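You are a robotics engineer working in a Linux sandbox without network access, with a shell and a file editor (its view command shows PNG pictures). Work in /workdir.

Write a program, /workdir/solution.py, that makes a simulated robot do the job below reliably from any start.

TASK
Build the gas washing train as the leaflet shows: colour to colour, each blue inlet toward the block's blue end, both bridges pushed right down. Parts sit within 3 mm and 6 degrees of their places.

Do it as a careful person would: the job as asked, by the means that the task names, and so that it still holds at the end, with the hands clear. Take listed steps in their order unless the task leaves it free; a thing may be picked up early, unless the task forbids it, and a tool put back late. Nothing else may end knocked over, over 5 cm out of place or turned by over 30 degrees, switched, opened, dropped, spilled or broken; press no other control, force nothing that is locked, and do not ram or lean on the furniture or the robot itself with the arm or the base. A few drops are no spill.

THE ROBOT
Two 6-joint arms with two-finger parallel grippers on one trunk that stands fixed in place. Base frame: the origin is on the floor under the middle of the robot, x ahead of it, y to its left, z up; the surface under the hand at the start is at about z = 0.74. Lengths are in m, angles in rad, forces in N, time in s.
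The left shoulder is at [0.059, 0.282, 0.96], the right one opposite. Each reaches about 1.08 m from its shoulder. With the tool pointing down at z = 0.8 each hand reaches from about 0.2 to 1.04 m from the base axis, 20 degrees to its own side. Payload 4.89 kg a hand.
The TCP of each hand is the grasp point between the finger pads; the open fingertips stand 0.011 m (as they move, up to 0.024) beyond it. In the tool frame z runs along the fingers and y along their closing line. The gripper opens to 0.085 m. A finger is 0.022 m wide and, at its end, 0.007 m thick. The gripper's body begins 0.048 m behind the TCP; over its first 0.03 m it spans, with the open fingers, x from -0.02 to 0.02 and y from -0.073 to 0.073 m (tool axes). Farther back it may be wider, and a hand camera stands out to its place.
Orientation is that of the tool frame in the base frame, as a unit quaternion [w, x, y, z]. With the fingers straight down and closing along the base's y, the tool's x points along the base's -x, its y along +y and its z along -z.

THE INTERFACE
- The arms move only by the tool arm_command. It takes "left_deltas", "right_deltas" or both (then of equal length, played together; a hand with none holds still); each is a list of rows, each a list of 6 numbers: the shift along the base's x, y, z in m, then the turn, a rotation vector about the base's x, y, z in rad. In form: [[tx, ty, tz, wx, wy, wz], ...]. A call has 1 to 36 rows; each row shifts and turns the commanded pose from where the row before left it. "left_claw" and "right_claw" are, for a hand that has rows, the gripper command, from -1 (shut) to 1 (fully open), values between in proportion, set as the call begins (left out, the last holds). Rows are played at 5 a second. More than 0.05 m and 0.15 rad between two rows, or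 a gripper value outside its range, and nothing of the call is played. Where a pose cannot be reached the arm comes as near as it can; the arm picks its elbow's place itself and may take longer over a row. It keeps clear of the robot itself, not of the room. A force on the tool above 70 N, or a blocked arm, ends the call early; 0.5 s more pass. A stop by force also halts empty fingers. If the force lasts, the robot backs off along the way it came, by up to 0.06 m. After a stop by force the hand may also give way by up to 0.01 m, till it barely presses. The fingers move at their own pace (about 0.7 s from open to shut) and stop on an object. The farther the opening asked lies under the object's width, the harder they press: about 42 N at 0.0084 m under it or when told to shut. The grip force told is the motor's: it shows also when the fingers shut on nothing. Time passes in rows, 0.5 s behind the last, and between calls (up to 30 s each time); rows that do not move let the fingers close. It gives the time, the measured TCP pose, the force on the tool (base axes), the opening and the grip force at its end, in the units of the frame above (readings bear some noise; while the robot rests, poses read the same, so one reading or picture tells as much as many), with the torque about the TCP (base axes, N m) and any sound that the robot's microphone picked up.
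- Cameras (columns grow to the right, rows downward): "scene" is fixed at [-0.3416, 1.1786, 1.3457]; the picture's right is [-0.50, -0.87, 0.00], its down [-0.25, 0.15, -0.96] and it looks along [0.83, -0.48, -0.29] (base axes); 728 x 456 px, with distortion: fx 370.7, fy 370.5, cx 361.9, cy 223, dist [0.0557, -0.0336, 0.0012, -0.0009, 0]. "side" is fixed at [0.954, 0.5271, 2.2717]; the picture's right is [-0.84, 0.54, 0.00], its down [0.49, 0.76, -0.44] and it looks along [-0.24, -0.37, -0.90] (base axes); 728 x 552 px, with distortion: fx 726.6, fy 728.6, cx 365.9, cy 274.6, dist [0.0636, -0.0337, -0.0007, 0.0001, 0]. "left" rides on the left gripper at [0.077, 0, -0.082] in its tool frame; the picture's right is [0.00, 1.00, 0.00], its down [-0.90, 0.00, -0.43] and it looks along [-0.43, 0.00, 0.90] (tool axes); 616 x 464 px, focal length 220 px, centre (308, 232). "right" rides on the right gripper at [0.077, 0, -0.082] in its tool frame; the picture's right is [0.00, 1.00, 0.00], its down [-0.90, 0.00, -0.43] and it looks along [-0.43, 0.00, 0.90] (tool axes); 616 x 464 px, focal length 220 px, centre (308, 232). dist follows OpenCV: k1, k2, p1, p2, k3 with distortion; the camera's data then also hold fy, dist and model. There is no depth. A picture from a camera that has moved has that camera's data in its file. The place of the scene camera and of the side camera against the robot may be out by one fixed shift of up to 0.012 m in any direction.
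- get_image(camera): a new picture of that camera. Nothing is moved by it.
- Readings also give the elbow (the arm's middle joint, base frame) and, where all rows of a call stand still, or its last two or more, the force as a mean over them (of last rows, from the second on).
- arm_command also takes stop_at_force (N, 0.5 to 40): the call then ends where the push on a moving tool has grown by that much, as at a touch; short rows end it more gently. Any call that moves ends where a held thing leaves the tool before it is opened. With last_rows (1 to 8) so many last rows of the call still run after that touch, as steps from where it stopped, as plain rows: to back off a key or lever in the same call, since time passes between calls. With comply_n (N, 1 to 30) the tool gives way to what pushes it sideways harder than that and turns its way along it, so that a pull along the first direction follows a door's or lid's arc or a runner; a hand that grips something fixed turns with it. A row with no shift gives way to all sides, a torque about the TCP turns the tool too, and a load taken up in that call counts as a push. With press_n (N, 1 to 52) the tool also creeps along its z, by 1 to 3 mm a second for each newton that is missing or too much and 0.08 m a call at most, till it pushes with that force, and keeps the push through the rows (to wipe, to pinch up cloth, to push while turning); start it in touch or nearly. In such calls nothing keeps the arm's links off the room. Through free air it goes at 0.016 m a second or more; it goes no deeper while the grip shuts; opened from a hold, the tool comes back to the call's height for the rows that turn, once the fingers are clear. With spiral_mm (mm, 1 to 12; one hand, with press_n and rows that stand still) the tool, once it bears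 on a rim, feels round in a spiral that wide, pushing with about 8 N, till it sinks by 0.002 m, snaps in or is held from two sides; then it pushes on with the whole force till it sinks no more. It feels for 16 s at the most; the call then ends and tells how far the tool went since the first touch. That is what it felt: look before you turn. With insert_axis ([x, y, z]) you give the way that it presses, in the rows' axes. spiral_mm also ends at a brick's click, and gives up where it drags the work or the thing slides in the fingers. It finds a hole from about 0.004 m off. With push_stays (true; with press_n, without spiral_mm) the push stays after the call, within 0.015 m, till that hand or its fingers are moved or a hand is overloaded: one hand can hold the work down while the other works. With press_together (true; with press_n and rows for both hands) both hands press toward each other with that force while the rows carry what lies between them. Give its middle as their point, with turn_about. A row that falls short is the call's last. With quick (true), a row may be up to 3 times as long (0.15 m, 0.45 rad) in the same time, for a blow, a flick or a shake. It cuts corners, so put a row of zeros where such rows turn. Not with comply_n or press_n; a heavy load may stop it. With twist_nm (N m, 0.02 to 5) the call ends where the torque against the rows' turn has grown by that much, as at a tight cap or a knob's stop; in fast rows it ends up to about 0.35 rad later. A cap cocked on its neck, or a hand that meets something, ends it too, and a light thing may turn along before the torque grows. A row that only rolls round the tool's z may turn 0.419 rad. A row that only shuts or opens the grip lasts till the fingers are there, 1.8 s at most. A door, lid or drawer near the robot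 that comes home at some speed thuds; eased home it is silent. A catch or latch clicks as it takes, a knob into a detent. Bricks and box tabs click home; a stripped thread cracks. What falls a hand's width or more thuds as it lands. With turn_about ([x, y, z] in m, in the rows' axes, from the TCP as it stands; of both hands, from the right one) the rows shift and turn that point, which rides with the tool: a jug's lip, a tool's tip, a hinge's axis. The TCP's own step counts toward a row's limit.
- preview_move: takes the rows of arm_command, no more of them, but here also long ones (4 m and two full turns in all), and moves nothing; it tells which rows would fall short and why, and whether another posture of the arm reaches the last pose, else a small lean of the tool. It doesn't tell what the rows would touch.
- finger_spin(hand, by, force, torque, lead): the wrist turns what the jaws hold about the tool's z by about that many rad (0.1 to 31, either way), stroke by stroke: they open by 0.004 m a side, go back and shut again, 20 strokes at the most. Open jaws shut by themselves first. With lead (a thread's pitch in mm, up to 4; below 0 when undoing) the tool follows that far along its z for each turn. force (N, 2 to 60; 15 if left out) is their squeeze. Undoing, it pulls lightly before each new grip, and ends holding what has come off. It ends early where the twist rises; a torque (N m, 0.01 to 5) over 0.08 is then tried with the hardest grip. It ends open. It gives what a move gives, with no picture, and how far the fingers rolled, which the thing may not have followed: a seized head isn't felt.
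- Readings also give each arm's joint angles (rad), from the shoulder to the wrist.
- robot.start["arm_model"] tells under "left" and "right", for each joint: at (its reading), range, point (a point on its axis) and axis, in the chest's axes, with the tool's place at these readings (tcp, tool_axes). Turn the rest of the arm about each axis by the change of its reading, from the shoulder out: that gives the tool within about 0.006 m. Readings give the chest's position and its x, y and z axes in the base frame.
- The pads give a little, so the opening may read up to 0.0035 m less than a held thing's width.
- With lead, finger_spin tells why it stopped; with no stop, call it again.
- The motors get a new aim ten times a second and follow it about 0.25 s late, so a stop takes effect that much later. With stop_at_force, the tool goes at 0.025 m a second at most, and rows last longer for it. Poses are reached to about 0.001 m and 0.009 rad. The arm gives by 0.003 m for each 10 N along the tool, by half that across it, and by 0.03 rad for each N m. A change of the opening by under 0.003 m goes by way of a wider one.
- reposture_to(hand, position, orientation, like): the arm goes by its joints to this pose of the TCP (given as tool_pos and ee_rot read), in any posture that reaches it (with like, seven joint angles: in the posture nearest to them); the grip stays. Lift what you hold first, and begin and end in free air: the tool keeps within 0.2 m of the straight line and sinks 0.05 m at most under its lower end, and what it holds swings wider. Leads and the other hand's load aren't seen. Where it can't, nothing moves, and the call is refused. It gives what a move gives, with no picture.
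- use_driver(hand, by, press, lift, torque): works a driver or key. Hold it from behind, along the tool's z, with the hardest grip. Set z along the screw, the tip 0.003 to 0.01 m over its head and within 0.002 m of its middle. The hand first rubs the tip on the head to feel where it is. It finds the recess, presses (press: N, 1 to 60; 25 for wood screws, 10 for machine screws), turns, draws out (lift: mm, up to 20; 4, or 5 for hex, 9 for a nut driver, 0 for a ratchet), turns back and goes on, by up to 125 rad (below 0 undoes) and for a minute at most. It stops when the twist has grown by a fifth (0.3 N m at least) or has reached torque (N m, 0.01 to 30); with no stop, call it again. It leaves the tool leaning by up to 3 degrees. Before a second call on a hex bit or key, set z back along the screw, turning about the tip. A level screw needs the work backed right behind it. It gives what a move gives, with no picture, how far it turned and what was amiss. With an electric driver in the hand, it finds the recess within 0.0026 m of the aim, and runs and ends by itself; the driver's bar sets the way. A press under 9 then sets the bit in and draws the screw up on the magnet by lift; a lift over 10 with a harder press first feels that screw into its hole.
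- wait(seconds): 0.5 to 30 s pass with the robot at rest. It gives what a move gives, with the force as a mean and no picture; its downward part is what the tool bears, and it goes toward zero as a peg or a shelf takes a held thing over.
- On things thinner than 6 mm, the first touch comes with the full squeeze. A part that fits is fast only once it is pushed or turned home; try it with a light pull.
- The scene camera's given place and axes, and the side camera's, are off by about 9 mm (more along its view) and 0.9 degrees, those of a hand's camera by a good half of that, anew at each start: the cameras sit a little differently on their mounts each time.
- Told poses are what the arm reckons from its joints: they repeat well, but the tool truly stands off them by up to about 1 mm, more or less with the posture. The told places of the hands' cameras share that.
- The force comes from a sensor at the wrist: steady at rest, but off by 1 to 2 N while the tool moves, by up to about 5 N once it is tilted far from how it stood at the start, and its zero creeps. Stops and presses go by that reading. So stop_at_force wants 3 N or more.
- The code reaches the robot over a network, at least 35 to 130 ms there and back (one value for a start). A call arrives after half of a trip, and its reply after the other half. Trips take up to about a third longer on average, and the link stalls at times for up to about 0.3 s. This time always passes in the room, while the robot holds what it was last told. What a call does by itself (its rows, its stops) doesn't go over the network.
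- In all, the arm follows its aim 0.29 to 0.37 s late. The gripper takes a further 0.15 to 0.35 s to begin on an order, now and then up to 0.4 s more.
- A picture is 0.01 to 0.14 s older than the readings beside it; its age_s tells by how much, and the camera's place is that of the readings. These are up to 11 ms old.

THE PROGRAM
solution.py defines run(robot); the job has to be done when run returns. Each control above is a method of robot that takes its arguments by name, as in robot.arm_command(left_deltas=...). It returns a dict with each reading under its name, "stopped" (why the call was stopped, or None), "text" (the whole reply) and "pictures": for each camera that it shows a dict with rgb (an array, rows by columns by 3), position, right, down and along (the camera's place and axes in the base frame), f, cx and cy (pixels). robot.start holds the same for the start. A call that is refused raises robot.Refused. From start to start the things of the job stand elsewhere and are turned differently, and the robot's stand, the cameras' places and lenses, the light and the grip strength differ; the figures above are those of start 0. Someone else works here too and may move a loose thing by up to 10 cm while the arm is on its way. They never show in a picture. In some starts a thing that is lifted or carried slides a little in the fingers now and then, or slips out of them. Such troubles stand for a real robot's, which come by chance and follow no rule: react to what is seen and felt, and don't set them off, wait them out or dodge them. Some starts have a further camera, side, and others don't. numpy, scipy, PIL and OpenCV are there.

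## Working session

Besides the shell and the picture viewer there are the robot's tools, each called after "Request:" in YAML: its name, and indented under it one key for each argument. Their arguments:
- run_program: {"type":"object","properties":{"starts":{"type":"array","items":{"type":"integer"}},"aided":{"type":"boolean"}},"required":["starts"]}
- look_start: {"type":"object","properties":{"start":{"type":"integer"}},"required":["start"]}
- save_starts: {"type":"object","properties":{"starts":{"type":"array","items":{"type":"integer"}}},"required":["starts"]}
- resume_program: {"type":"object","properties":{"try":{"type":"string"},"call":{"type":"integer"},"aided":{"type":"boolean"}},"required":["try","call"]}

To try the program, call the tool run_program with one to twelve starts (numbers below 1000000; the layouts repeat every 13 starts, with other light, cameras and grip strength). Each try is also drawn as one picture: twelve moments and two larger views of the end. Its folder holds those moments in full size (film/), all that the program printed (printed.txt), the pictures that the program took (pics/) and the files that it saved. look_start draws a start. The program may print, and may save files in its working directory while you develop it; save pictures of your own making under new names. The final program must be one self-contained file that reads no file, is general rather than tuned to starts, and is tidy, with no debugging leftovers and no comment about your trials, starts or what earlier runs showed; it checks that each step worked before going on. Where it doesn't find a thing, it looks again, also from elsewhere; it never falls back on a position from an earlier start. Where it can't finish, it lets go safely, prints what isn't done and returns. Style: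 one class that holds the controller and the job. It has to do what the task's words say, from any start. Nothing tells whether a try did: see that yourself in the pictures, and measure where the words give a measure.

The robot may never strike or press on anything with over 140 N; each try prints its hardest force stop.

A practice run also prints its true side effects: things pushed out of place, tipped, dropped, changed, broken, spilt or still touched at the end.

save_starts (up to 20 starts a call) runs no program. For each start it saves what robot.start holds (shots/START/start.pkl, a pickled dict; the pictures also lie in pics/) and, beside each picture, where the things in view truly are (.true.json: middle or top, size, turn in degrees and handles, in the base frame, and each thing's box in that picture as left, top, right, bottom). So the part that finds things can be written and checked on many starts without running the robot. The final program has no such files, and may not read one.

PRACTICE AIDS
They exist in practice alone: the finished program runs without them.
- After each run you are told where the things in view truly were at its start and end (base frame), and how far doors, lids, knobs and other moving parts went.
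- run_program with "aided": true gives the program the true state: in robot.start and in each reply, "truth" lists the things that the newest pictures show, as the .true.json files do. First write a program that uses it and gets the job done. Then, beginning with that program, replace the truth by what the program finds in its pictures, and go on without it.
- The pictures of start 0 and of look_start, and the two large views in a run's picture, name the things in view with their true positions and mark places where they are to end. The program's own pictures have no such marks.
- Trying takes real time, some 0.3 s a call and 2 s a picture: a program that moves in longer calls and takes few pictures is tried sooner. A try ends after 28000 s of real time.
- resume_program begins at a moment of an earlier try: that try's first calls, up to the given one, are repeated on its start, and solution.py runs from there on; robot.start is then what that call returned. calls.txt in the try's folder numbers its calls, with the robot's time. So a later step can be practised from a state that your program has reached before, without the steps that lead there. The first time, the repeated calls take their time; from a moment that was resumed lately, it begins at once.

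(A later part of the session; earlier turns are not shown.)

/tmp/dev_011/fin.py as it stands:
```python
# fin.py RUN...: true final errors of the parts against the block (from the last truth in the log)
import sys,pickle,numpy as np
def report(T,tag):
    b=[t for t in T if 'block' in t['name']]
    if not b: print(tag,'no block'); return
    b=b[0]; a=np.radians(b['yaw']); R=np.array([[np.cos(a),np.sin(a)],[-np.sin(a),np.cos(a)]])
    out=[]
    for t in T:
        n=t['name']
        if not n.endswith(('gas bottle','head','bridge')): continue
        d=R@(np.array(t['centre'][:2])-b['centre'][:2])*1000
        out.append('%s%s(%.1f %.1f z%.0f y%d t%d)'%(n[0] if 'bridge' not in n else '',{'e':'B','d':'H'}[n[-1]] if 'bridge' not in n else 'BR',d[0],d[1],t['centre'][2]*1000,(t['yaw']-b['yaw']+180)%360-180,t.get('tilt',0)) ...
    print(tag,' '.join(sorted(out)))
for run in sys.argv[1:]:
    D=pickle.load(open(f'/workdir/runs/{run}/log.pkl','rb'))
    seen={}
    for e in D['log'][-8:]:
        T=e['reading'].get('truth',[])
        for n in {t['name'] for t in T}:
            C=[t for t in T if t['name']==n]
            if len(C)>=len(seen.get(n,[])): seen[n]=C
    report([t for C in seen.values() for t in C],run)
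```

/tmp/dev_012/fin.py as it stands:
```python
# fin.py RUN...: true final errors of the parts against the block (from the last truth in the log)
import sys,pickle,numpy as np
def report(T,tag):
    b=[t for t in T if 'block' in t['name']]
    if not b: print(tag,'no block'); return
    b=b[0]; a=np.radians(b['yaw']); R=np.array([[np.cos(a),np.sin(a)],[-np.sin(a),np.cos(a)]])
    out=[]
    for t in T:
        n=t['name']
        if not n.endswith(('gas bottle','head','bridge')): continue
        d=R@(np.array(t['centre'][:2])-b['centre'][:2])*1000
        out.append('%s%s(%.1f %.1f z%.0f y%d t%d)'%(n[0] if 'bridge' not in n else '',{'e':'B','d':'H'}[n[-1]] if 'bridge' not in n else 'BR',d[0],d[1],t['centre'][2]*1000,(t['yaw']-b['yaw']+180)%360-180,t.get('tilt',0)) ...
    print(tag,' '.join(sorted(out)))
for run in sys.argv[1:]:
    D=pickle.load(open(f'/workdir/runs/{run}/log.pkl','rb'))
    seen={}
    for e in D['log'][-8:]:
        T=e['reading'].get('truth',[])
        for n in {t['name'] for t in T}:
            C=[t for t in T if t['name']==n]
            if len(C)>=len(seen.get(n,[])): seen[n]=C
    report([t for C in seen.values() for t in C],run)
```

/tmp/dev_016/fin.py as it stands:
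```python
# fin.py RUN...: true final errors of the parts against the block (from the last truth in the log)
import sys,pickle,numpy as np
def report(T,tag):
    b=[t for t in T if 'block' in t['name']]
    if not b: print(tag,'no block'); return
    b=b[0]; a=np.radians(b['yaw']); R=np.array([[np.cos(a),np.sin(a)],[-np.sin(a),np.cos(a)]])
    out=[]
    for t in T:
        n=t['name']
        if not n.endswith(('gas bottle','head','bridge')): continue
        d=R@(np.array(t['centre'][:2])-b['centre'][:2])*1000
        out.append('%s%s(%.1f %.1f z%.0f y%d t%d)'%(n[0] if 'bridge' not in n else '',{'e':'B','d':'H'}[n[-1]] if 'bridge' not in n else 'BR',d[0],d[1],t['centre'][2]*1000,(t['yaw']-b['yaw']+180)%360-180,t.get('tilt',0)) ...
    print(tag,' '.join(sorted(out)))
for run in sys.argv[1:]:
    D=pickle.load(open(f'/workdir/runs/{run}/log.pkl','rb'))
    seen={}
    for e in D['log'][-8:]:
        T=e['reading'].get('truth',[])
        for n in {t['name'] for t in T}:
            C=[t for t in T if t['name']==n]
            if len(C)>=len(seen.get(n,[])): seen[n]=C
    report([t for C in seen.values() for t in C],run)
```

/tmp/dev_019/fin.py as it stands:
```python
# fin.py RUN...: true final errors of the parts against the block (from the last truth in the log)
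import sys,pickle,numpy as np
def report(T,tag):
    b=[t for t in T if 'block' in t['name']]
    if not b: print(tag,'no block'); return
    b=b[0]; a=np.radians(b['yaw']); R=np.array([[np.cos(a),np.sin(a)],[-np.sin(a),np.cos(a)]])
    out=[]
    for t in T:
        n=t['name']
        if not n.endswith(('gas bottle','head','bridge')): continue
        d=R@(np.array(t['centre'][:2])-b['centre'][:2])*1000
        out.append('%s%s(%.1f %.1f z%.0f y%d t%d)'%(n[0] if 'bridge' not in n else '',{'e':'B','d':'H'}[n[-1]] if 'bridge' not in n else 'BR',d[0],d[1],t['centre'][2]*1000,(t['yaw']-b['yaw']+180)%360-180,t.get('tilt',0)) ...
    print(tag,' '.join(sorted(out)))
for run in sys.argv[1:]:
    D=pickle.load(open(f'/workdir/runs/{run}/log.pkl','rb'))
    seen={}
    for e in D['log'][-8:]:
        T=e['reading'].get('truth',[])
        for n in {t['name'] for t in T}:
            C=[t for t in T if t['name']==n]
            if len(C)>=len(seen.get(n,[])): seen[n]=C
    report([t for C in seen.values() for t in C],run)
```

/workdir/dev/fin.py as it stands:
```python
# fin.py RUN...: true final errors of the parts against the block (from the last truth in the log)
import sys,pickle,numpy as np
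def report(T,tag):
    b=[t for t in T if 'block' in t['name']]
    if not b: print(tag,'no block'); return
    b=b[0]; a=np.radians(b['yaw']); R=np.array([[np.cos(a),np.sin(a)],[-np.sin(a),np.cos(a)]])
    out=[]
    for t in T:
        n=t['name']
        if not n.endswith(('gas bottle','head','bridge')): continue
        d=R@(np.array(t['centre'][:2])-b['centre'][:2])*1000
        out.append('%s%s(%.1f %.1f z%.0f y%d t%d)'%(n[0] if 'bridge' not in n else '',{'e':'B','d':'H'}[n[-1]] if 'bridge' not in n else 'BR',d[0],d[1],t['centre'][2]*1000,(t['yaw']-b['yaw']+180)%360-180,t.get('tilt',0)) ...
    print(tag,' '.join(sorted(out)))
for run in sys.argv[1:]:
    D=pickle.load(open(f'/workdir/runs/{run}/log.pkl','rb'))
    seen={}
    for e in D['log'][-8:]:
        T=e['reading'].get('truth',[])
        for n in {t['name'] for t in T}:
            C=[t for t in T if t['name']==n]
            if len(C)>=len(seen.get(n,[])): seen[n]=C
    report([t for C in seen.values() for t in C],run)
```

```bash
cd /workdir; sed -n 481,800p dev/main.py
```

```text
            self.doubt(block, views[-1])

    def confirm(self, views, near, *but):
        """Makes sure that the things round a place are still where they were."""
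        for part in self.known(self.leaflet, *but):
            if np.linalg.norm(part.pose[:3, 3] - near) < 0.35 and not self.entered(part):
                trial = moved(part, part.pose, (2 * MM,) * 3 + (0.02,) * 3)
                refine([trial], views, self.known(part), (3, 2, 1.5))
                if trial.samples > (14 if part.kind == "bottle" else 50) and trial.support < 0.25:
                    self.note("moved", trial)
                    self.doubt(part, views[-1])

    def inspect(self, part):
        """Measures a part from close by, with more pictures and a search if it is not plain to see; checks its neighbours."""
        looks, views, before = self.close_ups(part), [], part.pose
        for count in (1 if part.kind == "bottle" and tilt_of(part.pose) < 0.05 else 2, 2):
            views += itertools.islice(looks, count)
            if self.entered(part):
                self.align(views)
            best = self.fitted(part, part.pose, views, (7, 4, 2.5, 1.5, 1.5))
            self.note("measure", best)
            if best.support > part.needs + 0.1:
                part.pose = best.pose
                break
        else:
            self.find_loose([part], views, apply(before, part.anchor), 0.14)
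        if part.pose is None:
            part.pose, part.lost = before, True
            raise RuntimeError(f"the {part.name} is not where it was")
        part.checked = True
        self.confirm(views, part.pose[:3, 3], part)

    # Where the parts belong

    def pairs(self):
        """The neighbouring heads that are on their bottles."""
        return [pair for pair in zip(self.heads, self.heads[1:]) if all(map(self.entered, pair))]

    def seats(self, part):
        """The poses in which a part is in its place; a bridge has one for each pair of heads."""
        if part.kind == "bridge":
            return [span(first.pose[:3, 3], second.pose[:3, 3], BRIDGE_SEAT * MM) for first, second in self.pairs()]
        height = SOCKET_FLOOR + BOTTLE_TOP * (part.kind == "head")
        return [self.block.pose @ shift(np.array([(COLOURS.index(part.colour) - 1) * PITCH, 0, height]) * MM)]

    def seat(self, part):
        """The place that a part is in or, failing that, the first one that is vacant."""
        seats = self.seats(part)
        if part.kind == "bridge":
            other = self.bridges[part is self.bridges[0]]
            seats = [seat for seat in seats if not near_pose(other.pose, seat)]
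        return min(seats, key=lambda seat: not near_pose(part.pose, seat), default=None)

    def entered(self, part):
        return hasattr(part, "entries") and part.pose is not None and near_pose(part.pose, self.seat(part))

    def hosts(self, part):
        """The loose parts that a part goes into or onto."""
        if part.kind == "bridge":
            return min(self.pairs(), key=lambda pair: sum(np.sum((head.pose - part.pose)[:2, 3] ** 2) for head in pair))
        return [bottle for bottle in self.bottles if part.kind == "head" and bottle.colour == part.colour]

    def covered(self, part):
        return any(host is part for other in self.loose if self.entered(other) for host in self.hosts(other))

    def errors(self, part):
        """How far a part is off its place: sideways, in height, in tilt and in its turn."""
        offset = invert(self.seat(part)) @ part.pose
        period = {"bottle": 1e-6, "head": 2 * np.pi, "bridge": np.pi}[part.kind]
        return np.array([np.hypot(*offset[:2, 3]), abs(offset[2, 3]), tilt_of(offset),
                         abs((yaw_of(offset) + period / 2) % period - period / 2)])

    def in_place(self, part):
        """A part is set right once if it is off by more than its own close limits; then the job's tolerance holds."""
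        if not part.checked or self.holds(part) or not self.entered(part):
            return False
        return self.covered(part) or np.all(self.errors(part) < (TOLERANCE if part.adjusted else part.limits))

    # Planning

    def exits(self, part):
        """Ways, as lists of shifts, by which a part comes free of what it rests on or stands in."""
        obstacles, axis = obstacles_of(self.known(part)), part.pose[:3, 2]
        resting = piece_gaps(placed(part.pose[None], part.skin), obstacles)[:, 0]
        standing = tilt_of(part.pose) < 0.3
        held = standing and resting.min() < -2.5 * MM
        ways = [[axis * 0.15]] if held else [[Z * 0.15], [unit(axis + Z) * 0.15]]
        ways += [[Z * 0.006, Z * 0.006 + out * far, Z * 0.15 + out * far] for far in (0.025, 0.06)
                 for out in ([axis] * (not standing) + list(ring(8))) * (not held)]
        found = []
        for way in ways:
            shifts = np.vstack([np.linspace(a, b, int(np.linalg.norm(b - a) / 0.005) + 2)[1:]
                                for a, b in zip([0 * Z] + way, way)])
            gaps = piece_gaps(placed(np.array([shift(step) @ part.pose for step in shifts]), part.skin), obstacles)
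            allowed = np.where(held & (resting < -2.5 * MM), -1, np.minimum(resting - 1.5 * MM, 1.5 * MM))
            clear = np.flatnonzero((gaps.min(0) > 0.012) & (shifts[:, 2] > 0.018))
            end = clear[0] + 1 if len(clear) else len(shifts)
            scraping = np.max(allowed[:, None] - gaps[:, :end], initial=0)
            found.append(Record(shifts=shifts[:end], cost=0.3 * len(way) + scraping / (2 * MM)))
        return sorted(found, key=lambda way: way.cost)[:4]

    def stroke_costs(self, hand, poses, width, opening, shifts, obstacles):
        """What it costs to reach these gripping poses with open fingers and to move from them with shut ones."""
        costs = np.where(lean_of(poses) < MOST_LEAN, lean_of(poses) ** 2, np.inf)
        gaps = np.ones(len(poses))
        stations = [(poses @ shift(-Z * back), opening) for back in (0, BACK_OFF, 0.02, 0.045)]
        stations += [(shift(step) @ poses, width) for step in [0 * Z] + list(shifts[::-max(len(shifts) // 4, 1)])]
        for station, gape in stations:
            live = np.flatnonzero(np.isfinite(costs) & (gaps > 1 * MM))
            costs[live[~self.free(station[live], hand)]] = np.inf
            live = live[np.isfinite(costs[live])]
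            gaps[live] = np.minimum(gaps[live], self.gaps(station[live], obstacles, gape, hand))
        return costs + tightness(gaps)

    def picks(self, part, hand, handles, exits):
        """The grips by which a hand can take a part where it is, the best first."""
        obstacles, picks = obstacles_of(self.known(part)), []
        for grip in handles:
            poses, best = part.pose @ grip.poses, {}
            for way, (spare, extra) in itertools.product(exits, ((0.016, 0), (0.008, 0.4))):
                open_ = np.array([index for index in range(len(poses))
                                  if index not in best or best[index].cost > grip.costs[index] + way.cost + extra + 1.2], int)
                costs = self.stroke_costs(hand, poses[open_], grip.width, grip.width + spare, way.shifts, obstacles)
                for index, cost in zip(open_, costs + grip.costs[open_] + way.cost + extra):
                    if cost < (best[index].cost if index in best else np.inf):
                        best[index] = Record(part=part, hand=hand, cost=cost, width=grip.width, exit=way.shifts,
                                             opening=grip.width + spare, grip=invert(grip.poses[index]),
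                                             basis=grip.frames[index], fits=grip.fits[index])
            picks += best.values()
        for pick in picks:
            pick.cost += sum(1.5 for tried in part.failed if np.abs(tried - pick.grip)[:3, :3].max() < 0.35)
        return sorted(picks, key=lambda pick: pick.cost)

    def pairings(self, picks, goals, goal_costs, entry):
        """Yields (pick, goal) for which the part can also be put down, the cheapest first."""
        if not picks or not len(goals):
            return
        part, hand = picks[0].part, picks[0].hand
        skip = self.hosts(part)[0].solids[1:] if part.kind == "head" else ()
        obstacles = obstacles_of(self.known(part), skip)
        poses = (goals[None] @ invert(np.array([pick.grip for pick in picks]))[:, None]).reshape(-1, 4, 4)
        starts = joints_for(self.arms[hand], part.pose @ invert(np.array([pick.grip for pick in picks])))
        ends = joints_for(self.arms[hand], poses)
        swings = np.abs(ends.reshape(len(picks), -1, 6) - starts[:, None]).max(2)
        base = (np.array([pick.cost for pick in picks])[:, None] + goal_costs + 0.05 * np.nan_to_num(swings, nan=99)).ravel()
        widths = np.repeat([pick.width for pick in picks], len(goals))
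        order = np.argsort(base + lean_of(poses) ** 2)
        order = order[((lean_of(poses) < MOST_LEAN) & within_reach(self.arms[hand], ends))[order]]
        shifts = np.linspace(0, entry, 5)[1:, None] * Z
        for first in range(0, min(len(order), 6000), 500):
            batch = order[first:first + 500]
            costs = base[batch]
            for width in np.unique(widths[batch]):
                same = widths[batch] == width
                costs[same] += self.stroke_costs(hand, poses[batch[same]], width, width + 0.01, shifts, obstacles)
            for index in np.argsort(costs)[:min(np.isfinite(costs).sum(), 25)]:
                pick, goal = divmod(batch[index], len(goals))
                yield Record(**{**vars(picks[pick]), "cost": costs[index], "goal": goals[goal], "entry": entry, "turn": None})

    def connected(self, plan):
        """Whether the arm has free ways to the part, unless it holds it already, and from there to above its goal."""
        grip = plan.part.pose @ invert(plan.grip)
        goal = shift(Z * plan.entry) @ plan.goal @ invert(plan.grip)
        if self.route(shift(plan.exit[-1]) @ grip, goal, plan.width, plan, plan.hand, narrow=bool(self.held)) is None:
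            return False
        return bool(self.held) or self.route(self.tool(plan.hand), grip @ shift(-Z * BACK_OFF), plan.opening, hand=plan.hand) is not None

    def plan_fitting(self, part, picks):
        """A plan that takes the part to its place; a head may go in turned, to be set right afterwards."""
        yaws = np.arange(0, 2 * np.pi, np.pi if part.kind == "bridge" else np.pi / 12)
        goals = np.array([self.seat(part) @ upright((0, 0, 0), yaw) for yaw in yaws])
        costs = (part.kind == "head") * (yaws > 0) * (0.8 - 0.1 * np.cos(yaws))
        plans = self.pairings([pick for pick in picks if pick.fits][:80], goals, costs, part.entries[0])
        plan = next((plan for plan in itertools.islice(plans, 40) if self.connected(plan)), None)
        if plan:
            plan.turn = yaw_of(invert(self.seat(part)) @ plan.goal)
        return plan

    def resting_places(self, part):
        """Poses on the table, near the things known to stand on it, in which a part can be left; and their costs."""
        corners = np.array(self.table_points)[:, :2]
        spread = 0.1 if len(self.sides) > 2 else -0.04
        spots = np.array(list(itertools.product(*map(np.arange, corners.min(0) - 0.1, corners.max(0) + 0.1, (0.035, 0.035)))))
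        spots = spots[beyond(spots, ConvexHull(corners).equations).max(1) < spread]
        margins = -beyond(spots, self.sides).max(1, initial=-1)
        rests = [frame(rotation, -rotation @ part.anchor * (1, 1, 0) - Z * (part.skin[:, :3] @ rotation[2]).min())
                 for rotation in resting_turns(part)]
        poses = np.array([upright((x, y, self.table), yaw) @ rest for x, y in spots[margins > 0.07] for rest in rests
                          for yaw in np.arange(12) * np.pi / 6]).reshape(-1, 4, 4)
        gaps = clearance(placed(poses, part.skin[::4]), obstacles_of(self.known(part)), far=0.07)
        costs = 2 * ramp(gaps, 0.07, 0.025) + 4 * ramp(gaps, 0.025, 0.01) + np.linalg.norm((poses - part.pose)[:, :2, 3], axis=1)
        costs += ramp(beyond(poses[:, :3, 3], self.sides).max(1, initial=-1), -0.14, -0.07)
        return poses[gaps > 0.01], costs[gaps > 0.01]

    def plan_setting_down(self, part, picks, onward):
        """A plan that moves a part to a free spot; with onward, one from where it can be fitted."""
        poses, costs = self.resting_places(part)
        costs = costs + self.chance.uniform(0, 0.5, len(costs))
        chosen = np.argsort(costs)[:1500]
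        poses[:, 2, 3] += 3 * MM * bool(self.held)
        start, plans, seen = part.pose, [], []
        entry = 0.11 if self.held and self.held.askew else 0.04
        for plan in itertools.islice(self.pairings(picks[:40], poses[chosen], costs[chosen], entry), 120):
            if any(np.array_equal(plan.goal, goal) for goal in seen) or not self.connected(plan):
                continue
            seen.append(plan.goal)
            if not onward:
                return plan
            part.pose = plan.goal
            handles = part.handles[:2 if part.kind == "bridge" else 1]
            after = self.plan_fitting(part, self.picks(part, self.hands()[0], handles, self.exits(part)[:1]))
            part.pose = start
            if after:
                plan.cost += after.cost
                plans.append(plan)
            if len(plans) > 4 or len(seen) > 30:
                break
        return min(plans, key=lambda plan: plan.cost, default=None)

    def plan(self, part):
        """The next transfer that brings a part nearer to its place; it has a .turn if it ends there."""
        hands, exits = self.hands(), self.exits(part)
        for hand in hands:
            for handles, bearable in ((part.handles[:1], 3.6), (part.handles, 4.5)):
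                picks = self.picks(part, hand, handles, exits)
                direct = self.plan_fitting(part, picks)
                if direct and direct.cost < bearable:
                    return direct
            detour = self.plan_setting_down(part, picks, True)
            if direct and (not detour or direct.cost < detour.cost):
                return direct
            if detour:
                return detour
        blockers = [other for other in self.loose if other.pose is not None and not self.entered(other)
                    and np.linalg.norm(other.pose[:3, 3] - part.pose[:3, 3]) < 0.15]
        blockers.sort(key=lambda other: np.linalg.norm(other.pose[:3, 3] - part.pose[:3, 3]))
        for other, hand in itertools.product(blockers, hands):
            picks = self.picks(other, hand, other.handles + spare_handles(other), self.exits(other))
            plan = self.plan_setting_down(other, picks, False)
            if plan:
                return plan
        raise RuntimeError(f"the {part.name} cannot be gripped")

    # Handling

    def slide(self, step, stride, force):
        """Shifts the tool in rows of this length; tells whether it got there without meeting that force."""
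        return self.follow(straight(np.eye(4), shift(step), stride), stop_at_force=force)

    def withdraw(self, step, force):
        """Shifts the tool away from its work, as far as the arm is free and what it holds meets nothing new."""
        steps = np.linspace(0, 1, 16)[:, None] * step
        poses = np.array([shift(way) @ self.tool() for way in steps])
        allowed = self.free(poses) | (np.linalg.norm(steps, axis=1) < 0.031)
        if self.held:
            gaps = self.gaps(poses, obstacles_of(self.known(self.held.part)), self.width(), load=self.held)
            allowed &= gaps > (gaps[0] - 8 * MM if gaps[0] < -1 * MM else -1 * MM)
        self.slide(steps[np.cumprod(allowed).sum() - 1], 0.005, force)

    def set_fingers(self, width):
        self.follow(self.tool()[None], width)

    def grip_holds(self):
        """Whether the fingers hold the part by the piece that was planned."""
        return -3.5 * MM < self.width() - self.held.width < 2.5 * MM

    def grasp(self, plan):
        part = plan.part
        part.failed.append(plan.grip)
        self.set_fingers(plan.opening)
        self.travel(part.pose @ invert(plan.grip) @ shift(-Z * BACK_OFF))
        view = self.picture()
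        trial = moved(part, part.pose, (0.5 * MM, 0.5 * MM, 0.3 * MM, 0.002, 0.002, 0.002))
        refine([trial], [view], self.known(part), (3, 2, 1.5))
        self.note("hover", trial, step_between(part.pose, trial.pose) * 1000)
        if trial.support < 0.3 and trial.samples > 10:
            self.doubt(part, view)
        self.confirm([view], part.pose[:3, 3], part)
        part.pose = trial.pose
        grip = part.pose @ invert(plan.grip)
        above = grip @ shift(-Z * (BACK_OFF - 0.01))
        if not self.follow(np.vstack([straight(view.tool, above, 0.005), straight(above, grip, 0.005)[1:]]),
                           stop_at_force=6):
            raise RuntimeError(f"the fingers met something at the {part.name}")
        self.held, plan.lifted, plan.askew, part.checked = plan, False, False, False
        self.set_fingers(0)
        if not self.grip_holds():
            raise RuntimeError(f"the fingers missed the {part.name}")

    def lift(self):
        """Takes the gripped part out of where it is; one that sticks, or slips while it is still low, is put back."""
        plan, start = self.held, self.tool()
        try:
            if not self.follow(np.array([shift(step) for step in [0 * Z] + list(plan.exit)]), stop_at_force=12):
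                raise RuntimeError(f"the {plan.part.name} did not come free")
            plan.exit, plan.lifted = [0 * Z], True
            self.gauge()
        except RuntimeError:
            self.set_fingers(0)
            plan.lifted &= self.tool()[2, 3] - start[2, 3] > 0.07
            if self.width() > EMPTY and not plan.lifted:
                self.slide((start - self.tool())[:3, 3], 2 * MM, 5)
            raise

    def gauge(self):
        """Measures in one picture how the part sits in the fingers; a bottle seen end on shows only its slide."""
        plan, view = self.held, self.picture()
        part, others = plan.part, self.known(plan.part)
        visible = np.eye(6)[2] if part.kind == "bottle" and plan.grip[2, 2] < -0.9 else np.ones(6)
        firm = moved(part, part.pose, visible * (0.3 * MM, 0.3 * MM, 0.2 * MM, 0.004, 0.004, 0.02))
        firm.basis = plan.basis
        firm.solids = [Record(**{**vars(body), "tone": "any"}) if body.tone == "white" else body for body in part.solids]
        trials = []
        refine([firm], [view], others, (3, 2, 1.5))
        for pivot, slide in itertools.product((0, -0.15, 0.15), (0, -4 * MM, 4 * MM)):
            guess = part.pose @ plan.basis @ twist(visible * (0, 0, slide, 0, pivot, 0)) @ invert(plan.basis)
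            trials.append(moved(firm, guess, visible * (3 * MM, 0.3 * MM, 3 * MM, 0.02, 0.1, 0.1)))
            refine(trials[-1:], [view], others, (8, 5, 3, 2, 1.5))
            if max(firm.support, trials[-1].support) > 0.75:
                break
```

```bash
cd /workdir; sed -n 801,1040p dev/main.py; cat dev/build.py
```

```text
        slipped = max(trials, key=lambda trial: trial.support)
        best = slipped if slipped.support > firm.support + 0.08 else firm
        self.note("gauge", best, "%.2f %.2f" % (firm.support, slipped.support), step_between(part.pose, slipped.pose) * 1000)
        in_sight = firm.samples > (15 if plan.fits else 60)
        if not self.grip_holds() or in_sight and best.support < 0.35:
            plan.askew = True
            raise RuntimeError(f"the {part.name} has slipped")
        if best.support >= 0.35 and firm.samples > 15:
            part.pose, plan.grip = best.pose, invert(view.tool) @ best.pose
        return view

    def goal_of(self, plan):
        """Where the held part meets its hosts, with the turn that the plan gives it."""
        part, hosts = plan.part, self.hosts(plan.part)
        seat = min(self.seats(part), key=lambda seat: np.linalg.norm(seat[:3, 3] - plan.goal[:3, 3]))
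        if part.kind == "head":
            seat[:2, 3] = hosts[0].pose[:2, 3]
        elif part.kind == "bridge" and not self.entered(part):
            tips = [apply(head.pose, np.array([side * NIPPLE_X, 0, NIPPLE_TOP]) * MM) for head, side in zip(hosts, (1, -1))]
            seat = span(*tips, (BRIDGE_SEAT - NIPPLE_TOP) * MM)
        return seat @ upright((0, 0, 0), plan.turn)

    def line_up(self, plan, height, aside=0 * Z):
        """Brings the held part to stand straight above its place; returns how high it is."""
        part = plan.part
        for _ in range(4):
            view = self.gauge()
            self.align([view])
            for host in self.hosts(part):
                trial = moved(host, host.pose, np.multiply((0.2 * MM, 0.2 * MM, 0, 0, 0, 0.005), 1 if host.checked else 4))
                refine([trial], [view], self.known(host), (2, 1.5) if host.checked else (4, 2, 1.5))
                self.note("   host", trial, step_between(host.pose, trial.pose) * 1000)
                host.pose = trial.pose
            error = step_between(part.pose, shift(Z * height + aside) @ self.goal_of(plan))
            self.note("   error", error * 1000)
            error[np.abs(error) < (0.25 * MM, 0.25 * MM, 1 * MM, 0.01, 0.01, 9 if part.kind == "bottle" else 0.012)] = 0
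            part.pose = frame(turn(error[3:]) @ part.pose[:3, :3], part.pose[:3, 3] + error[:3])
            if error.any() and not self.follow(straight(view.tool, part.pose @ invert(plan.grip), 0.004), stop_at_force=6):
                raise RuntimeError(f"the {part.name} met something above its place")
            if np.linalg.norm(error[:2]) < part.play and abs(error[2]) < 2 * MM and np.linalg.norm(error[3:]) < 0.03:
                break
        return part.pose[2, 3] - self.goal_of(plan)[2, 3]

    def press_home(self, plan, height):
        """Lowers the held part and, where it needs that, feels it in or pushes it down; tells whether it is in."""
        part, bottom = plan.part, self.tool()[2, 3] - height
        self.slide(-Z * (height + 3 * MM), 1.2 * MM, 5)
        left = self.tool()[2, 3] - bottom
        if part.pushed[0] < left < part.pushed[1] and part.kind == "bottle":
            self.follow(self.tool()[None], press_n=9, spiral_mm=4, insert_axis=[0, 0, -1])
        elif part.pushed[0] < left < part.pushed[1]:
            self.slide(-Z * (left + 9 * MM), 1 * MM, 15)
        self.gauge()
        self.note("   left", left * 1000, (self.tool()[2, 3] - bottom) * 1000, (part.pose - self.goal_of(plan))[2, 3] * 1000)
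        return (part.pose - self.goal_of(plan))[2, 3] < part.home and tilt_of(part.pose) < 0.12

    def release(self):
        """Opens the fingers a little and draws them back."""
        if self.held:
            self.set_fingers(max(self.held.width, self.width()) + 0.01)
            self.held = None
        self.withdraw(-self.tool()[:3, 2] * BACK_OFF, 8)

    def fit(self, plan):
        """Carries the held part to its place and puts it in; where it meets a rim, tries again a little aside."""
        part = plan.part
        self.travel(shift(Z * plan.entry) @ plan.goal @ invert(plan.grip))
        for height, lower in zip(part.entries, part.entries[1:]):
            if not self.slide(Z * (lower - self.line_up(plan, height)), 0.004, 5):
                raise RuntimeError(f"the {part.name} met something above its place")
        swing = unit(np.cross(Z, self.tool()[:3, 1])) * 2.2 * part.play
        for along, across in ((0, 0), (1, 0), (-1, 0), (0, 1), (0, -1), (2, 0), (-2, 0)):
            height = self.line_up(plan, part.entries[-1], along * swing + across * np.cross(Z, swing))
            top = self.tool()[2, 3]
            if self.press_home(plan, height):
                return
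            for host in self.hosts(part):
                host.checked = False
            self.slide(Z * (top - self.tool()[2, 3]), 0.004, 25)
        raise RuntimeError(f"the {part.name} does not go in")

    def set_down(self, plan):
        """Carries the held part to a free spot and lowers it until it rests on the table."""
        self.travel(shift(Z * plan.entry) @ plan.goal @ invert(plan.grip))
        self.confirm([self.picture()], plan.goal[:3, 3], plan.part)
        if self.slide(-Z * (plan.entry - 0.012), 3 * MM, 4):
            self.slide(-Z * 0.04, 1.2 * MM, 3)

    def deliver(self):
        """Puts the held part in its place if it is due and the grip allows it, and else on a free spot."""
        pick, part = self.held, self.held.part
        part.pose = self.tool() @ pick.grip
        plan = (pick.due and self.plan_fitting(part, [pick]) or pick.onward and self.plan_setting_down(part, [pick], True)
                or self.plan_setting_down(part, [pick], False))
        if not plan:
            raise RuntimeError(f"there is no room to put the {part.name} down")
        self.note("DELIVER", plan.turn, plan.goal[:3, 3] * 1000, "lean", lean_of(plan.goal @ invert(plan.grip)))
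        self.held, plan.tries = plan, pick.tries + 1
        if plan.turn is None:
            self.set_down(plan)
        else:
            self.fit(plan)
        part.pose = plan.goal if plan.turn is None else self.goal_of(plan)
        part.failed, part.adjusted = [], 0
        self.release()

    def adjust(self, part):
        """Grips a part that is in its place from above, and turns and pushes it right."""
        arm, obstacles = self.arms[self.hand], obstacles_of(self.known(part))
        lift, seat = shift(Z * 1.5 * MM * (part.kind != "bridge")), self.seat(part)
        own_turn = yaw_of(invert(seat) @ part.pose)
        own_turn = {"bottle": own_turn, "head": 0, "bridge": np.pi * round(own_turn / np.pi)}[part.kind]
        height = max((part.pose - seat)[2, 3], 0)
        goal, plans = seat @ upright(Z * height, own_turn), []
        for pick in self.picks(part, self.hand, part.handles[:1], [Record(shifts=[lift[:3, 3]], cost=0)])[:40]:
            joints = joints_for(arm, lift @ np.array([part.pose, goal]) @ invert(pick.grip))
            if pick.grip[2, 2] < -0.99 and np.isfinite(joints).all():
                poses = sweep(arm, *joints, 0.02)
                if self.free(poses).all() and self.gaps(poses, obstacles, pick.width + 0.01).min() > 1 * MM:
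                    plans.append(Record(**vars(pick), goal=goal, turn=own_turn, total=pick.cost + 0.02 * len(poses)))
        part.adjusted += 1
        if not plans:
            raise RuntimeError(f"the {part.name} cannot be set right")
        plan = min(plans, key=lambda plan: plan.total)
        self.note("ADJUST", part)
        self.grasp(plan)
        self.slide(lift[:3, 3], 1 * MM, 25)
        self.follow(sweep(arm, *joints_for(arm, lift @ np.array([part.pose, goal]) @ invert(plan.grip)), 0.025))
        if self.press_home(plan, self.line_up(plan, height + lift[2, 3])):
            part.pose = self.goal_of(plan)
        self.release()

    def fetch(self, part):
        """Picks up the part, or else a thing that is in its way."""
        plan = self.plan(part)
        self.note("PLAN", plan.part, plan.hand, plan.turn, plan.cost, "lean", lean_of(plan.part.pose @ invert(plan.grip)),
                  lean_of(plan.goal @ invert(plan.grip)))
        if plan.hand != self.hand or plan.part is not part:
            self.use(plan.hand)
            self.inspect(plan.part)
        plan.due, plan.onward, plan.tries = plan.turn is not None, plan.part is part, 0
        self.grasp(plan)
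        self.lift()

    def retreat(self):
        """Gets clear after a step has failed; a lifted part stays in the fingers, unless it sits askew in them."""
        plan = self.held
        if plan and plan.lifted:
            self.set_fingers(0)
        if plan and plan.lifted and self.width() > EMPTY:
            self.withdraw(Z * np.clip(self.table + 0.26 - self.tool()[2, 3], 1 * MM, 0.15), 25)
            plan.askew |= not self.grip_holds()
            plan.due &= not plan.askew and plan.tries < 2
            plan.onward &= not plan.askew
            if plan.askew and plan.tries < 3:
                self.deliver()
        elif plan or self.tool()[2, 3] < self.table + 0.2:
            self.release()

    def review(self):
        """Looks the whole train over; a part that is not as it was left has to be checked again."""
        views = list(itertools.islice(self.close_ups(self.heads[1]), 3))
        self.align(views)
        for part in self.loose:
            trial = moved(part, part.pose, (0.3 * MM,) * 3 + (0.003,) * 3)
            refine([trial], views, self.known(part), (2, 1.5))
            part.checked = trial.support > 0.5 and np.linalg.norm((trial.pose - part.pose)[:3, 3]) < 1.5 * MM
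            self.note("RESULT", trial, part.checked, self.errors(part) * 1000)

    def unfinished(self):
        return [part for part in self.loose if not self.in_place(part)]

    def advance(self):
        """Takes the next step with the first part, in the leaflet's order, that is not in its place."""
        part = self.unfinished()[0]
        if part.pose is None:
            raise RuntimeError(f"the {part.name} is not to be seen")
        if not part.checked:
            self.use(max(self.hands(), key=lambda hand: min(len(self.lookouts(part, hand)), 6)))
            self.inspect(part)
        elif self.entered(part) and part.adjusted < 3:
            self.adjust(part)
        else:
            self.fetch(part)

    def build(self):
        """Works through the leaflet's steps, each time from what is seen; returns when all is in place."""
        astray, reviewed, setbacks = True, False, 0
        for _ in range(160):
            try:
                if astray:
                    self.retreat()
                    self.survey()
                    astray = False
                elif self.held:
                    self.deliver()
                    reviewed = False
                elif self.unfinished():
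                    self.advance()
                elif reviewed:
                    break
                else:
                    self.review()
                    reviewed = True
            except (RuntimeError, ValueError, self.robot.Refused) as setback:
                print(f"Looking again: {setback}.")
                self.note("SETBACK", setback)
                astray, reviewed, setbacks = True, False, setbacks + 1
                if setbacks > PATIENCE:
                    break

    def let_go(self):
        """Leaves a part that is still held on a free spot or, failing that, on whatever lies under it."""
        try:
            if self.held and self.held.lifted and self.width() > EMPTY:
                self.held.due = self.held.onward = False
                self.deliver()
        except (RuntimeError, self.robot.Refused):
            if self.held:
                self.slide(-Z * (self.tool()[2, 3] - self.table), 3 * MM, 3)
        if self.held or self.tool()[2, 3] < self.table + 0.2:
            self.release()

    def work(self):
        """Does the job, leaves the hands clear and tells what is not done."""
        self.build()
        try:
            self.let_go()
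            self.park()
        except (RuntimeError, self.robot.Refused) as setback:
            print(f"The arm stays where it is: {setback}.")
        names = [part.name for part in self.unfinished()]
        print(f"Not done: {', '.join(names)} not in place." if names else "The gas washing train is built.")


def run(robot):
    GasTrain(robot).work()
"""dev/build.py [dev]: writes solution.py, either the single-file program or a frozen copy with logging."""
import ast,re,sys
names=['core','kin','parts','search','space','main']
src={n:open(f'/workdir/dev/{n}.py').read() for n in names}
head='''"""Builds the gas washing train: bottles into the block, heads onto the bottles, bridges onto the heads.

Every thing is a small model of convex pieces. Its pose is found by fitting the model's outline to pictures of
the hand cameras; grips and ways are chosen against the same models, and each step is measured afterwards.
"""
import functools
import itertools
from types import SimpleNamespace as Record

import cv2
import numpy as np
from scipy import ndimage
from scipy.spatial import ConvexHull
from scipy.spatial.transform import Rotation
'''
titles={'core':'Poses, shapes and edge fitting','kin':'Arm kinematics','parts':'Models of the things','search':'Searching pictures','space':'Gripper shape, clearance and grips','main':'The robot and the job'}
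body=''
for n in names:
    t=re.sub(r'^(import|from) .*\n','',src[n],flags=re.M).strip('\n')
    body+=f'\n\n# {titles[n]}\n\n'+('\n' if t.startswith(('def ','class ')) else '')+t+'\n'
text=head+body
if 'dev' in sys.argv:
    d=re.sub(r'^(from main import \*|import main)\n','',open('/workdir/dev/devrun.py').read(),flags=re.M).replace('main.PATIENCE','PATIENCE')
    text+='\n'+d+'\ndef run(robot): develop(robot)\n'+''.join(open(a).read() for a in sys.argv[2:])
else:
    lines=text.split('\n'); drop=set()
    for node in ast.walk(ast.parse(text)):
        if isinstance(node,ast.Expr) and isinstance(node.value,ast.Call) and getattr(node.value.func,'attr','')=='note': drop|=set(range(node.lineno-1,node.end_lineno))
        if isinstance(node,ast.FunctionDef) and node.name=='note': drop|=set(range(node.lineno-1,node.end_lineno+1))
    text='\n'.join(l for i,l in enumerate(lines) if i not in drop)
compile(text,'solution.py','exec')
open('/workdir/solution.py','w').write(text); print(len(text.split('\n')),'lines; longest',max(map(len,text.split('\n'))))
```

```bash
cd /workdir; python3 dev/build.py dev; cat dev/devrun.py | head -70
```

```text
2020 lines; longest 290
# development wrapper: logging around the real class
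import sys,pickle,time,traceback
import numpy as np
from main import *
import main
main.PATIENCE=4
np.set_printoptions(precision=1,suppress=True,linewidth=200)
def fmt(w):
    if isinstance(w,Record) and hasattr(w,'solids'):
        if w.pose is None: return f'<{w.name} none>'
        R=w.pose[:3,:3]
        return '<%s %s yaw %.1f tilt %.1f sup %.2f/%d>'%(w.name,np.round(w.pose[:3,3]*1000,1),np.degrees(yaw_of(w.pose)),np.degrees(np.arccos(np.clip(R[2,2],-1,1))),w.support,w.samples)
    if isinstance(w,(float,np.floating)): return '%.4g'%w
    return str(w)
class Dev(GasTrain):
    def __init__(s,robot):
        s.log=[]; s.t0=time.time(); s.calls=0; s.out=sys.stdout if type(robot).__name__=='Mock' else open('notes.txt','w')
        super().__init__(robot)
    def note(s,*w):
        if w[0]=='SETBACK' and not isinstance(w[1],RuntimeError): print(traceback.format_exc(),file=s.out)
        print('[%d p%d t%.0f]'%(s.calls,len(s.log)-1,s.reading['time_s']),*map(fmt,w),flush=True,file=s.out)
    def view_of(s,hand,picture):
        v=super().view_of(hand,picture); v.index=len(s.log)
        s.log.append(dict(hand=hand,picture=picture,reading={k:v for k,v in s.reading.items() if k not in('pictures','arm_model')},calibrated=hand in s.calibrated,
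            held=s.held and dict(vars(s.held),part=[p is s.held.part for p in s.everything()].index(True)),
            poses=[None if p.pose is None else p.pose.copy() for p in s.everything()]))
        return v
    def everything(s): return [s.block,s.rack,s.leaflet]+s.loose if hasattr(s,'loose') else []
    def picture(s):
        s.calls+=1; return super().picture()
    def follow(s,poses,width=None,**o):
        s.calls+=(len(poses)+35)//36
        ok=super().follow(poses,width,**o); r=s.reading; h=s.hand
        extra=[l[:90] for l in r['text'].split('\n') if not l.startswith(('left_','right_','chest','time','stopped')) and 'joints allow' not in l]
        if not ok or extra or width==0: s.note('  move',len(poses),o.get('stop_at_force'),r[h+'_tool_pos'],'F',r[h+'_ft_force'],'w',r[h+'_width'],(r['stopped'] or '').replace('(right hand): the force on the tool changed by as much as was asked','F').split('; the commanded')[0],extra or '')
        return ok
    def save(s):
        pickle.dump(dict(sides=s.sides,log=s.log,trims=s.trims,table=s.table,start={k:v for k,v in s.robot.start.items() if k!='truth'},poses=[p.pose for p in s.everything()]),open('log.pkl','wb'))
        print('real time %.0f s, cpu %.0f s'%(time.time()-s.t0,time.process_time()))
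def develop(robot,job=None):
    j=Dev(robot)
    try: (job or Dev.work)(j)
    except Exception as e:
        j.note(traceback.format_exc()); print('EXC',repr(e))
    j.save()
```

Request:
run_program:
  starts: [256,250,248,252]
  aided: true

```text
start 256: the program ran to its end; ended at 738 s after 307 calls; force stops 0; side effects: none; picture: runs/024_start256/film.png
truly, at the start (base frame, m): bottle block middle [0.646, -0.121, 0.757], turned -90.0 degrees; red banded gas bottle middle [0.669, -0.422, 0.792], turned 145.0 degrees; red bottle head middle [0.87, 0.089, 0.757], turned 90.0 degrees; yellow banded gas bottle middle [0.555, 0.016, 0.792], turned -138.0 degrees; yellow bottle head middle [0.736, 0.04, 0.823], turned -88.0 degrees; green banded gas bottle middle [0.533, -0.22, 0.792], turned -177.0 degrees; green bottle head middle [0.792, 0.042, 0.823], turned -88.0 degrees; glass bridge middle [0.756, -0.038, 0.781], turned 2.0 degrees; glass bridge middle [0.889, -0.015, 0.77], turned -132.0 degrees; gas train leaflet middle [0.951, -0.315, 0.873], turned -121.0 degrees; head rack middle [0.794, 0.007, 0.79], turned -88.0 degrees
truly, at the end (base frame, m): bottle block middle [0.646, -0.121, 0.757], turned -90.0 degrees; red banded gas bottle middle [0.647, -0.047, 0.801], turned -153.0 degrees; red bottle head middle [0.648, -0.047, 0.857], turned -90.0 degrees; yellow banded gas bottle middle [0.647, -0.123, 0.801], turned -133.0 degrees; yellow bottle head middle [0.647, -0.122, 0.837], turned -90.0 degrees; green banded gas bottle middle [0.647, -0.199, 0.801], turned -169.0 degrees; green bottle head middle [0.647, -0.198, 0.837], turned -90.0 degrees; glass bridge middle [0.648, -0.085, 0.915], turned -90.0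 degrees; glass bridge middle [0.647, -0.161, 0.915], turned -90.0 degrees
Looking again: the fingers met something at the bridge.
The gas washing train is built.
real time 1186 s, cpu 132 s

start 250: the program ran to its end; ended at 592 s after 255 calls; force stops 0; side effects: none; picture: runs/024_start250/film.png
truly, at the start (base frame, m): bottle block middle [0.582, -0.17, 0.757], turned 155.0 degrees; red banded gas bottle middle [0.796, -0.284, 0.792], turned -167.0 degrees; red bottle head middle [0.653, 0.126, 0.843], turned -45.0 degrees; yellow banded gas bottle middle [0.668, 0.218, 0.792], turned 31.0 degrees; yellow bottle head middle [0.466, 0.019, 0.755], turned -105.0 degrees; green banded gas bottle middle [0.441, -0.033, 0.792], turned -75.0 degrees; green bottle head middle [0.707, 0.205, 0.754], turned 3.0 degrees; glass bridge middle [0.629, 0.01, 0.775], turned 46.0 degrees; glass bridge middle [0.697, 0.059, 0.781], turned 45.0 degrees; head rack middle [0.638, 0.062, 0.79], turned -45.0 degrees; right hotplate plug middle [0.663, 0.494, 0.786], turned -45.0 degrees; gas train leaflet middle [0.938, -0.054, 0.873], turned -83.0 degrees
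truly, at the end (base frame, m): bottle block middle [0.582, -0.17, 0.757], turned 155.0 degrees; red banded gas bottle middle [0.65, -0.202, 0.801], turned -177.0 degrees; red bottle head middle [0.65, -0.202, 0.857], turned 155.0 degrees; yellow banded gas bottle middle [0.581, -0.168, 0.801], turned 21.0 degrees; yellow bottle head middle [0.582, -0.169, 0.837], turned 154.0 degrees; green banded gas bottle middle [0.512, -0.136, 0.801], turned -85.0 degrees; green bottle head middle [0.513, -0.136, 0.837], turned 155.0 degrees; glass bridge middle [0.547, -0.152, 0.915], turned -25.0 degrees; glass bridge middle [0.615, -0.185, 0.915], turned -26.0 degrees
The gas washing train is built.
real time 951 s, cpu 63 s

start 248: the program ran to its end; ended at 748 s after 309 calls; force stops 0; side effects: none; picture: runs/024_start248/film.png
truly, at the start (base frame, m): bottle block middle [0.565, -0.203, 0.757], turned -37.0 degrees; red banded gas bottle middle [0.838, -0.357, 0.792], turned -111.0 degrees; red bottle head middle [0.65, -0.021, 0.757], turned -24.0 degrees; yellow banded gas bottle middle [0.468, -0.01, 0.792], turned 98.0 degrees; yellow bottle head middle [0.563, 0.056, 0.823], turned -45.0 degrees; green banded gas bottle middle [0.543, -0.033, 0.792], turned 136.0 degrees; green bottle head middle [0.707, 0.121, 0.763], turned 151.0 degrees; glass bridge middle [0.63, 0.012, 0.781], turned 45.0 degrees; glass bridge middle [0.686, 0.069, 0.781], turned 45.0 degrees; right hotplate plug middle [0.663, 0.494, 0.786], turned -45.0 degrees; head rack middle [0.627, 0.071, 0.79], turned -45.0 degrees; ethanol wash bottle middle [0.761, 0.705, 0.99], turned -87.0 degrees; red wash bottle cap middle [0.765, 0.737, 1.046], turned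 -87.0 degrees; coil spring middle [0.701, 0.731, 0.915], turned -133.0 degrees
truly, at the end (base frame, m): bottle block middle [0.565, -0.203, 0.757], turned -37.0 degrees; red banded gas bottle middle [0.506, -0.159, 0.801], turned -88.0 degrees; red bottle head middle [0.505, -0.158, 0.857], turned -37.0 degrees; yellow banded gas bottle middle [0.566, -0.204, 0.801], turned 76.0 degrees; yellow bottle head middle [0.566, -0.204, 0.837], turned -37.0 degrees; green banded gas bottle middle [0.628, -0.25, 0.801], turned 114.0 degrees; green bottle head middle [0.628, -0.25, 0.837], turned -36.0 degrees; glass bridge middle [0.537, -0.181, 0.915], turned -36.0 degrees; glass bridge middle [0.597, -0.227, 0.915], turned -37.0 degrees
The gas washing train is built.
real time 1188 s, cpu 82 s

start 252: the program ran to its end; ended at 660 s after 289 calls; force stops 0; side effects: none; picture: runs/024_start252/film.png
truly, at the start (base frame, m): bottle block middle [0.338, -0.527, 0.757], turned 93.0 degrees; red banded gas bottle middle [0.27, -0.727, 0.792], turned 178.0 degrees; red bottle head middle [0.518, -0.596, 0.756], turned -120.0 degrees; yellow banded gas bottle middle [0.415, -0.316, 0.792], turned 170.0 degrees; yellow bottle head middle [0.72, -0.35, 0.754], turned -55.0 degrees; green banded gas bottle middle [0.31, -0.36, 0.792], turned -90.0 degrees; green bottle head middle [0.468, -0.329, 0.754], turned 128.0 degrees; glass bridge middle [0.505, -0.451, 0.781], turned 0.0 degrees; glass bridge middle [0.592, -0.424, 0.775], turned 14.0 degrees; gas train leaflet middle [0.675, -0.702, 0.873], turned -128.0 degrees; head rack middle [0.545, -0.407, 0.79], turned -90.0 degrees; right hotplate plug middle [0.868, -0.12, 0.786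], turned -90.0 degrees
truly, at the end (base frame, m): bottle block middle [0.338, -0.527, 0.757], turned 93.0 degrees; red banded gas bottle middle [0.342, -0.602, 0.801], turned -154.0 degrees; red bottle head middle [0.343, -0.602, 0.857], turned 91.0 degrees; yellow banded gas bottle middle [0.339, -0.525, 0.801], turned 98.0 degrees; yellow bottle head middle [0.338, -0.525, 0.837], turned 93.0 degrees; green banded gas bottle middle [0.335, -0.448, 0.801], turned -101.0 degrees; green bottle head middle [0.335, -0.449, 0.837], turned 91.0 degrees; glass bridge middle [0.341, -0.563, 0.915], turned -86.0 degrees; glass bridge middle [0.336, -0.486, 0.915], turned 94.0 degrees; head rack middle [0.545, -0.408, 0.79], turned -90.0 degrees
The gas washing train is built.
real time 1042 s, cpu 66 s
```

```bash
cd /workdir; python3 dev/fin.py runs/024_* 2>&1 | cut -c1-220; grep -n -B12 -A6 SETBACK runs/024_start256/notes.txt | cut -c1-230; grep -c ok dry/c.txt; grep -v ' ok ' dry/c.txt | cut -c1-250; grep "\[" dry/c.txt | cut -c1-250
```

```text
Traceback (most recent call last):
  File "/workdir/dev/fin.py", line 15, in <module>
    D=pickle.load(open(f'/workdir/runs/{run}/log.pkl','rb'))
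                  ~~~~^^^^^^^^^^^^^^^^^^^^^^^^^^^^^^^^^^^^^
FileNotFoundError: [Errno 2] No such file or directory: '/workdir/runs/runs/024_start248/log.pkl'
174-[239 p91 t581]    host <yellow head [ 647.1 -123.3  855.4] yaw -90.1 tilt 0.0 sup 0.75/108> [ 0.  -0.1  0.   0.   0.   0. ]
175-[239 p91 t581]    error [ 0.3  0.1 -0.5  3.2 -5.5  3.9]
176-[241 p91 t588]   move 21 5 [0.6472, -0.0865, 0.9466] F [-0.6, -0.1, 0.8] w 0.0088 stopped in row 21 F 
177-[242 p91 t590]   move 10 15 [0.6481, -0.087, 0.9461] F [-0.6, -0.5, 0.2] w 0.0088 stopped in row 10 F 
178-[243 p92 t590] gauge <bridge [648.1 -86.5 891.5] yaw -90.0 tilt 4.8 sup 0.76/54> 0.67 0.76 [ -0.4  -1.   -1.3 -88.7   9.3  -0.1]
179-[243 p92 t590]    left -0.6686 -1.169 -2.372
180-[249 p94 t603]    block <block [ 647.1 -123.7  740.2] yaw -90.4 tilt 0.0 sup 0.99/347>
181-[249 p94 t603] measure <bridge [648.3 -85.5 893. ] yaw -89.8 tilt 0.0 sup 0.84/118>
182-[253 p96 t610] measure <bridge [886.  -20.6 748.8] yaw 48.4 tilt 16.3 sup 0.98/103>
183-[253 p96 t610] PLAN <bridge [886.  -20.6 748.8] yaw 48.4 tilt 16.3 sup 0.00/0> right 3.142 2.627 lean 0.1992 0.4518
184-[256 p97 t617] hover <bridge [885.9 -20.8 748.9] yaw 48.4 tilt 16.3 sup 0.70/53> [-0.1 -0.2  0.1  0.   0.   0. ]
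185-[257 p97 t622]   move 18 6 [0.893, -0.0147, 0.806] F [0.0, -1.0, 1.0] w 0.0167 stopped in row 18 F 
186:[257 p97 t622] SETBACK the fingers met something at the bridge
187-[266 p101 t640] standing <block [ 647.1 -123.8  740. ] yaw -90.4 tilt 0.0 sup 0.97/772>
188-[266 p101 t640] standing <rack [794.3   6.9 739.9] yaw -87.6 tilt 0.0 sup 0.99/804>
189-[274 p105 t655] standing <rack [794.4   6.9 739.9] yaw -87.5 tilt 0.0 sup 0.98/1748>
190-[274 p105 t655] standing <leaflet [ 951.5 -316.3  740.2] yaw -120.9 tilt 0.0 sup 0.96/408>
191-[274 p105 t655] bundled [-0.1  3.2 -0.4 -0.1 -1.6 -6.3] [0.97, 0.98]
192-[274 p105 t655] found <bridge [886.  -21.2 748.2] yaw 48.3 tilt 16.7 sup 0.90/211>
49
402 s0 stand 9 FAIL red head 65s rbo:r0.5 ybo:r0.5 gbo:r0.5 bbr~r0.8 bbr~r2.0 yhe~r5.6 ['the red head cannot be gripped', 'the red head cannot be gripped', 'the red head cannot be gripped', 'the red head cannot be gripped', 'the red head cannot be gr
402 s0 stand 9 FAIL red head 65s rbo:r0.5 ybo:r0.5 gbo:r0.5 bbr~r0.8 bbr~r2.0 yhe~r5.6 ['the red head cannot be gripped', 'the red head cannot be gripped', 'the red head cannot be gripped', 'the red head cannot be gripped', 'the red head cannot be gr
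```

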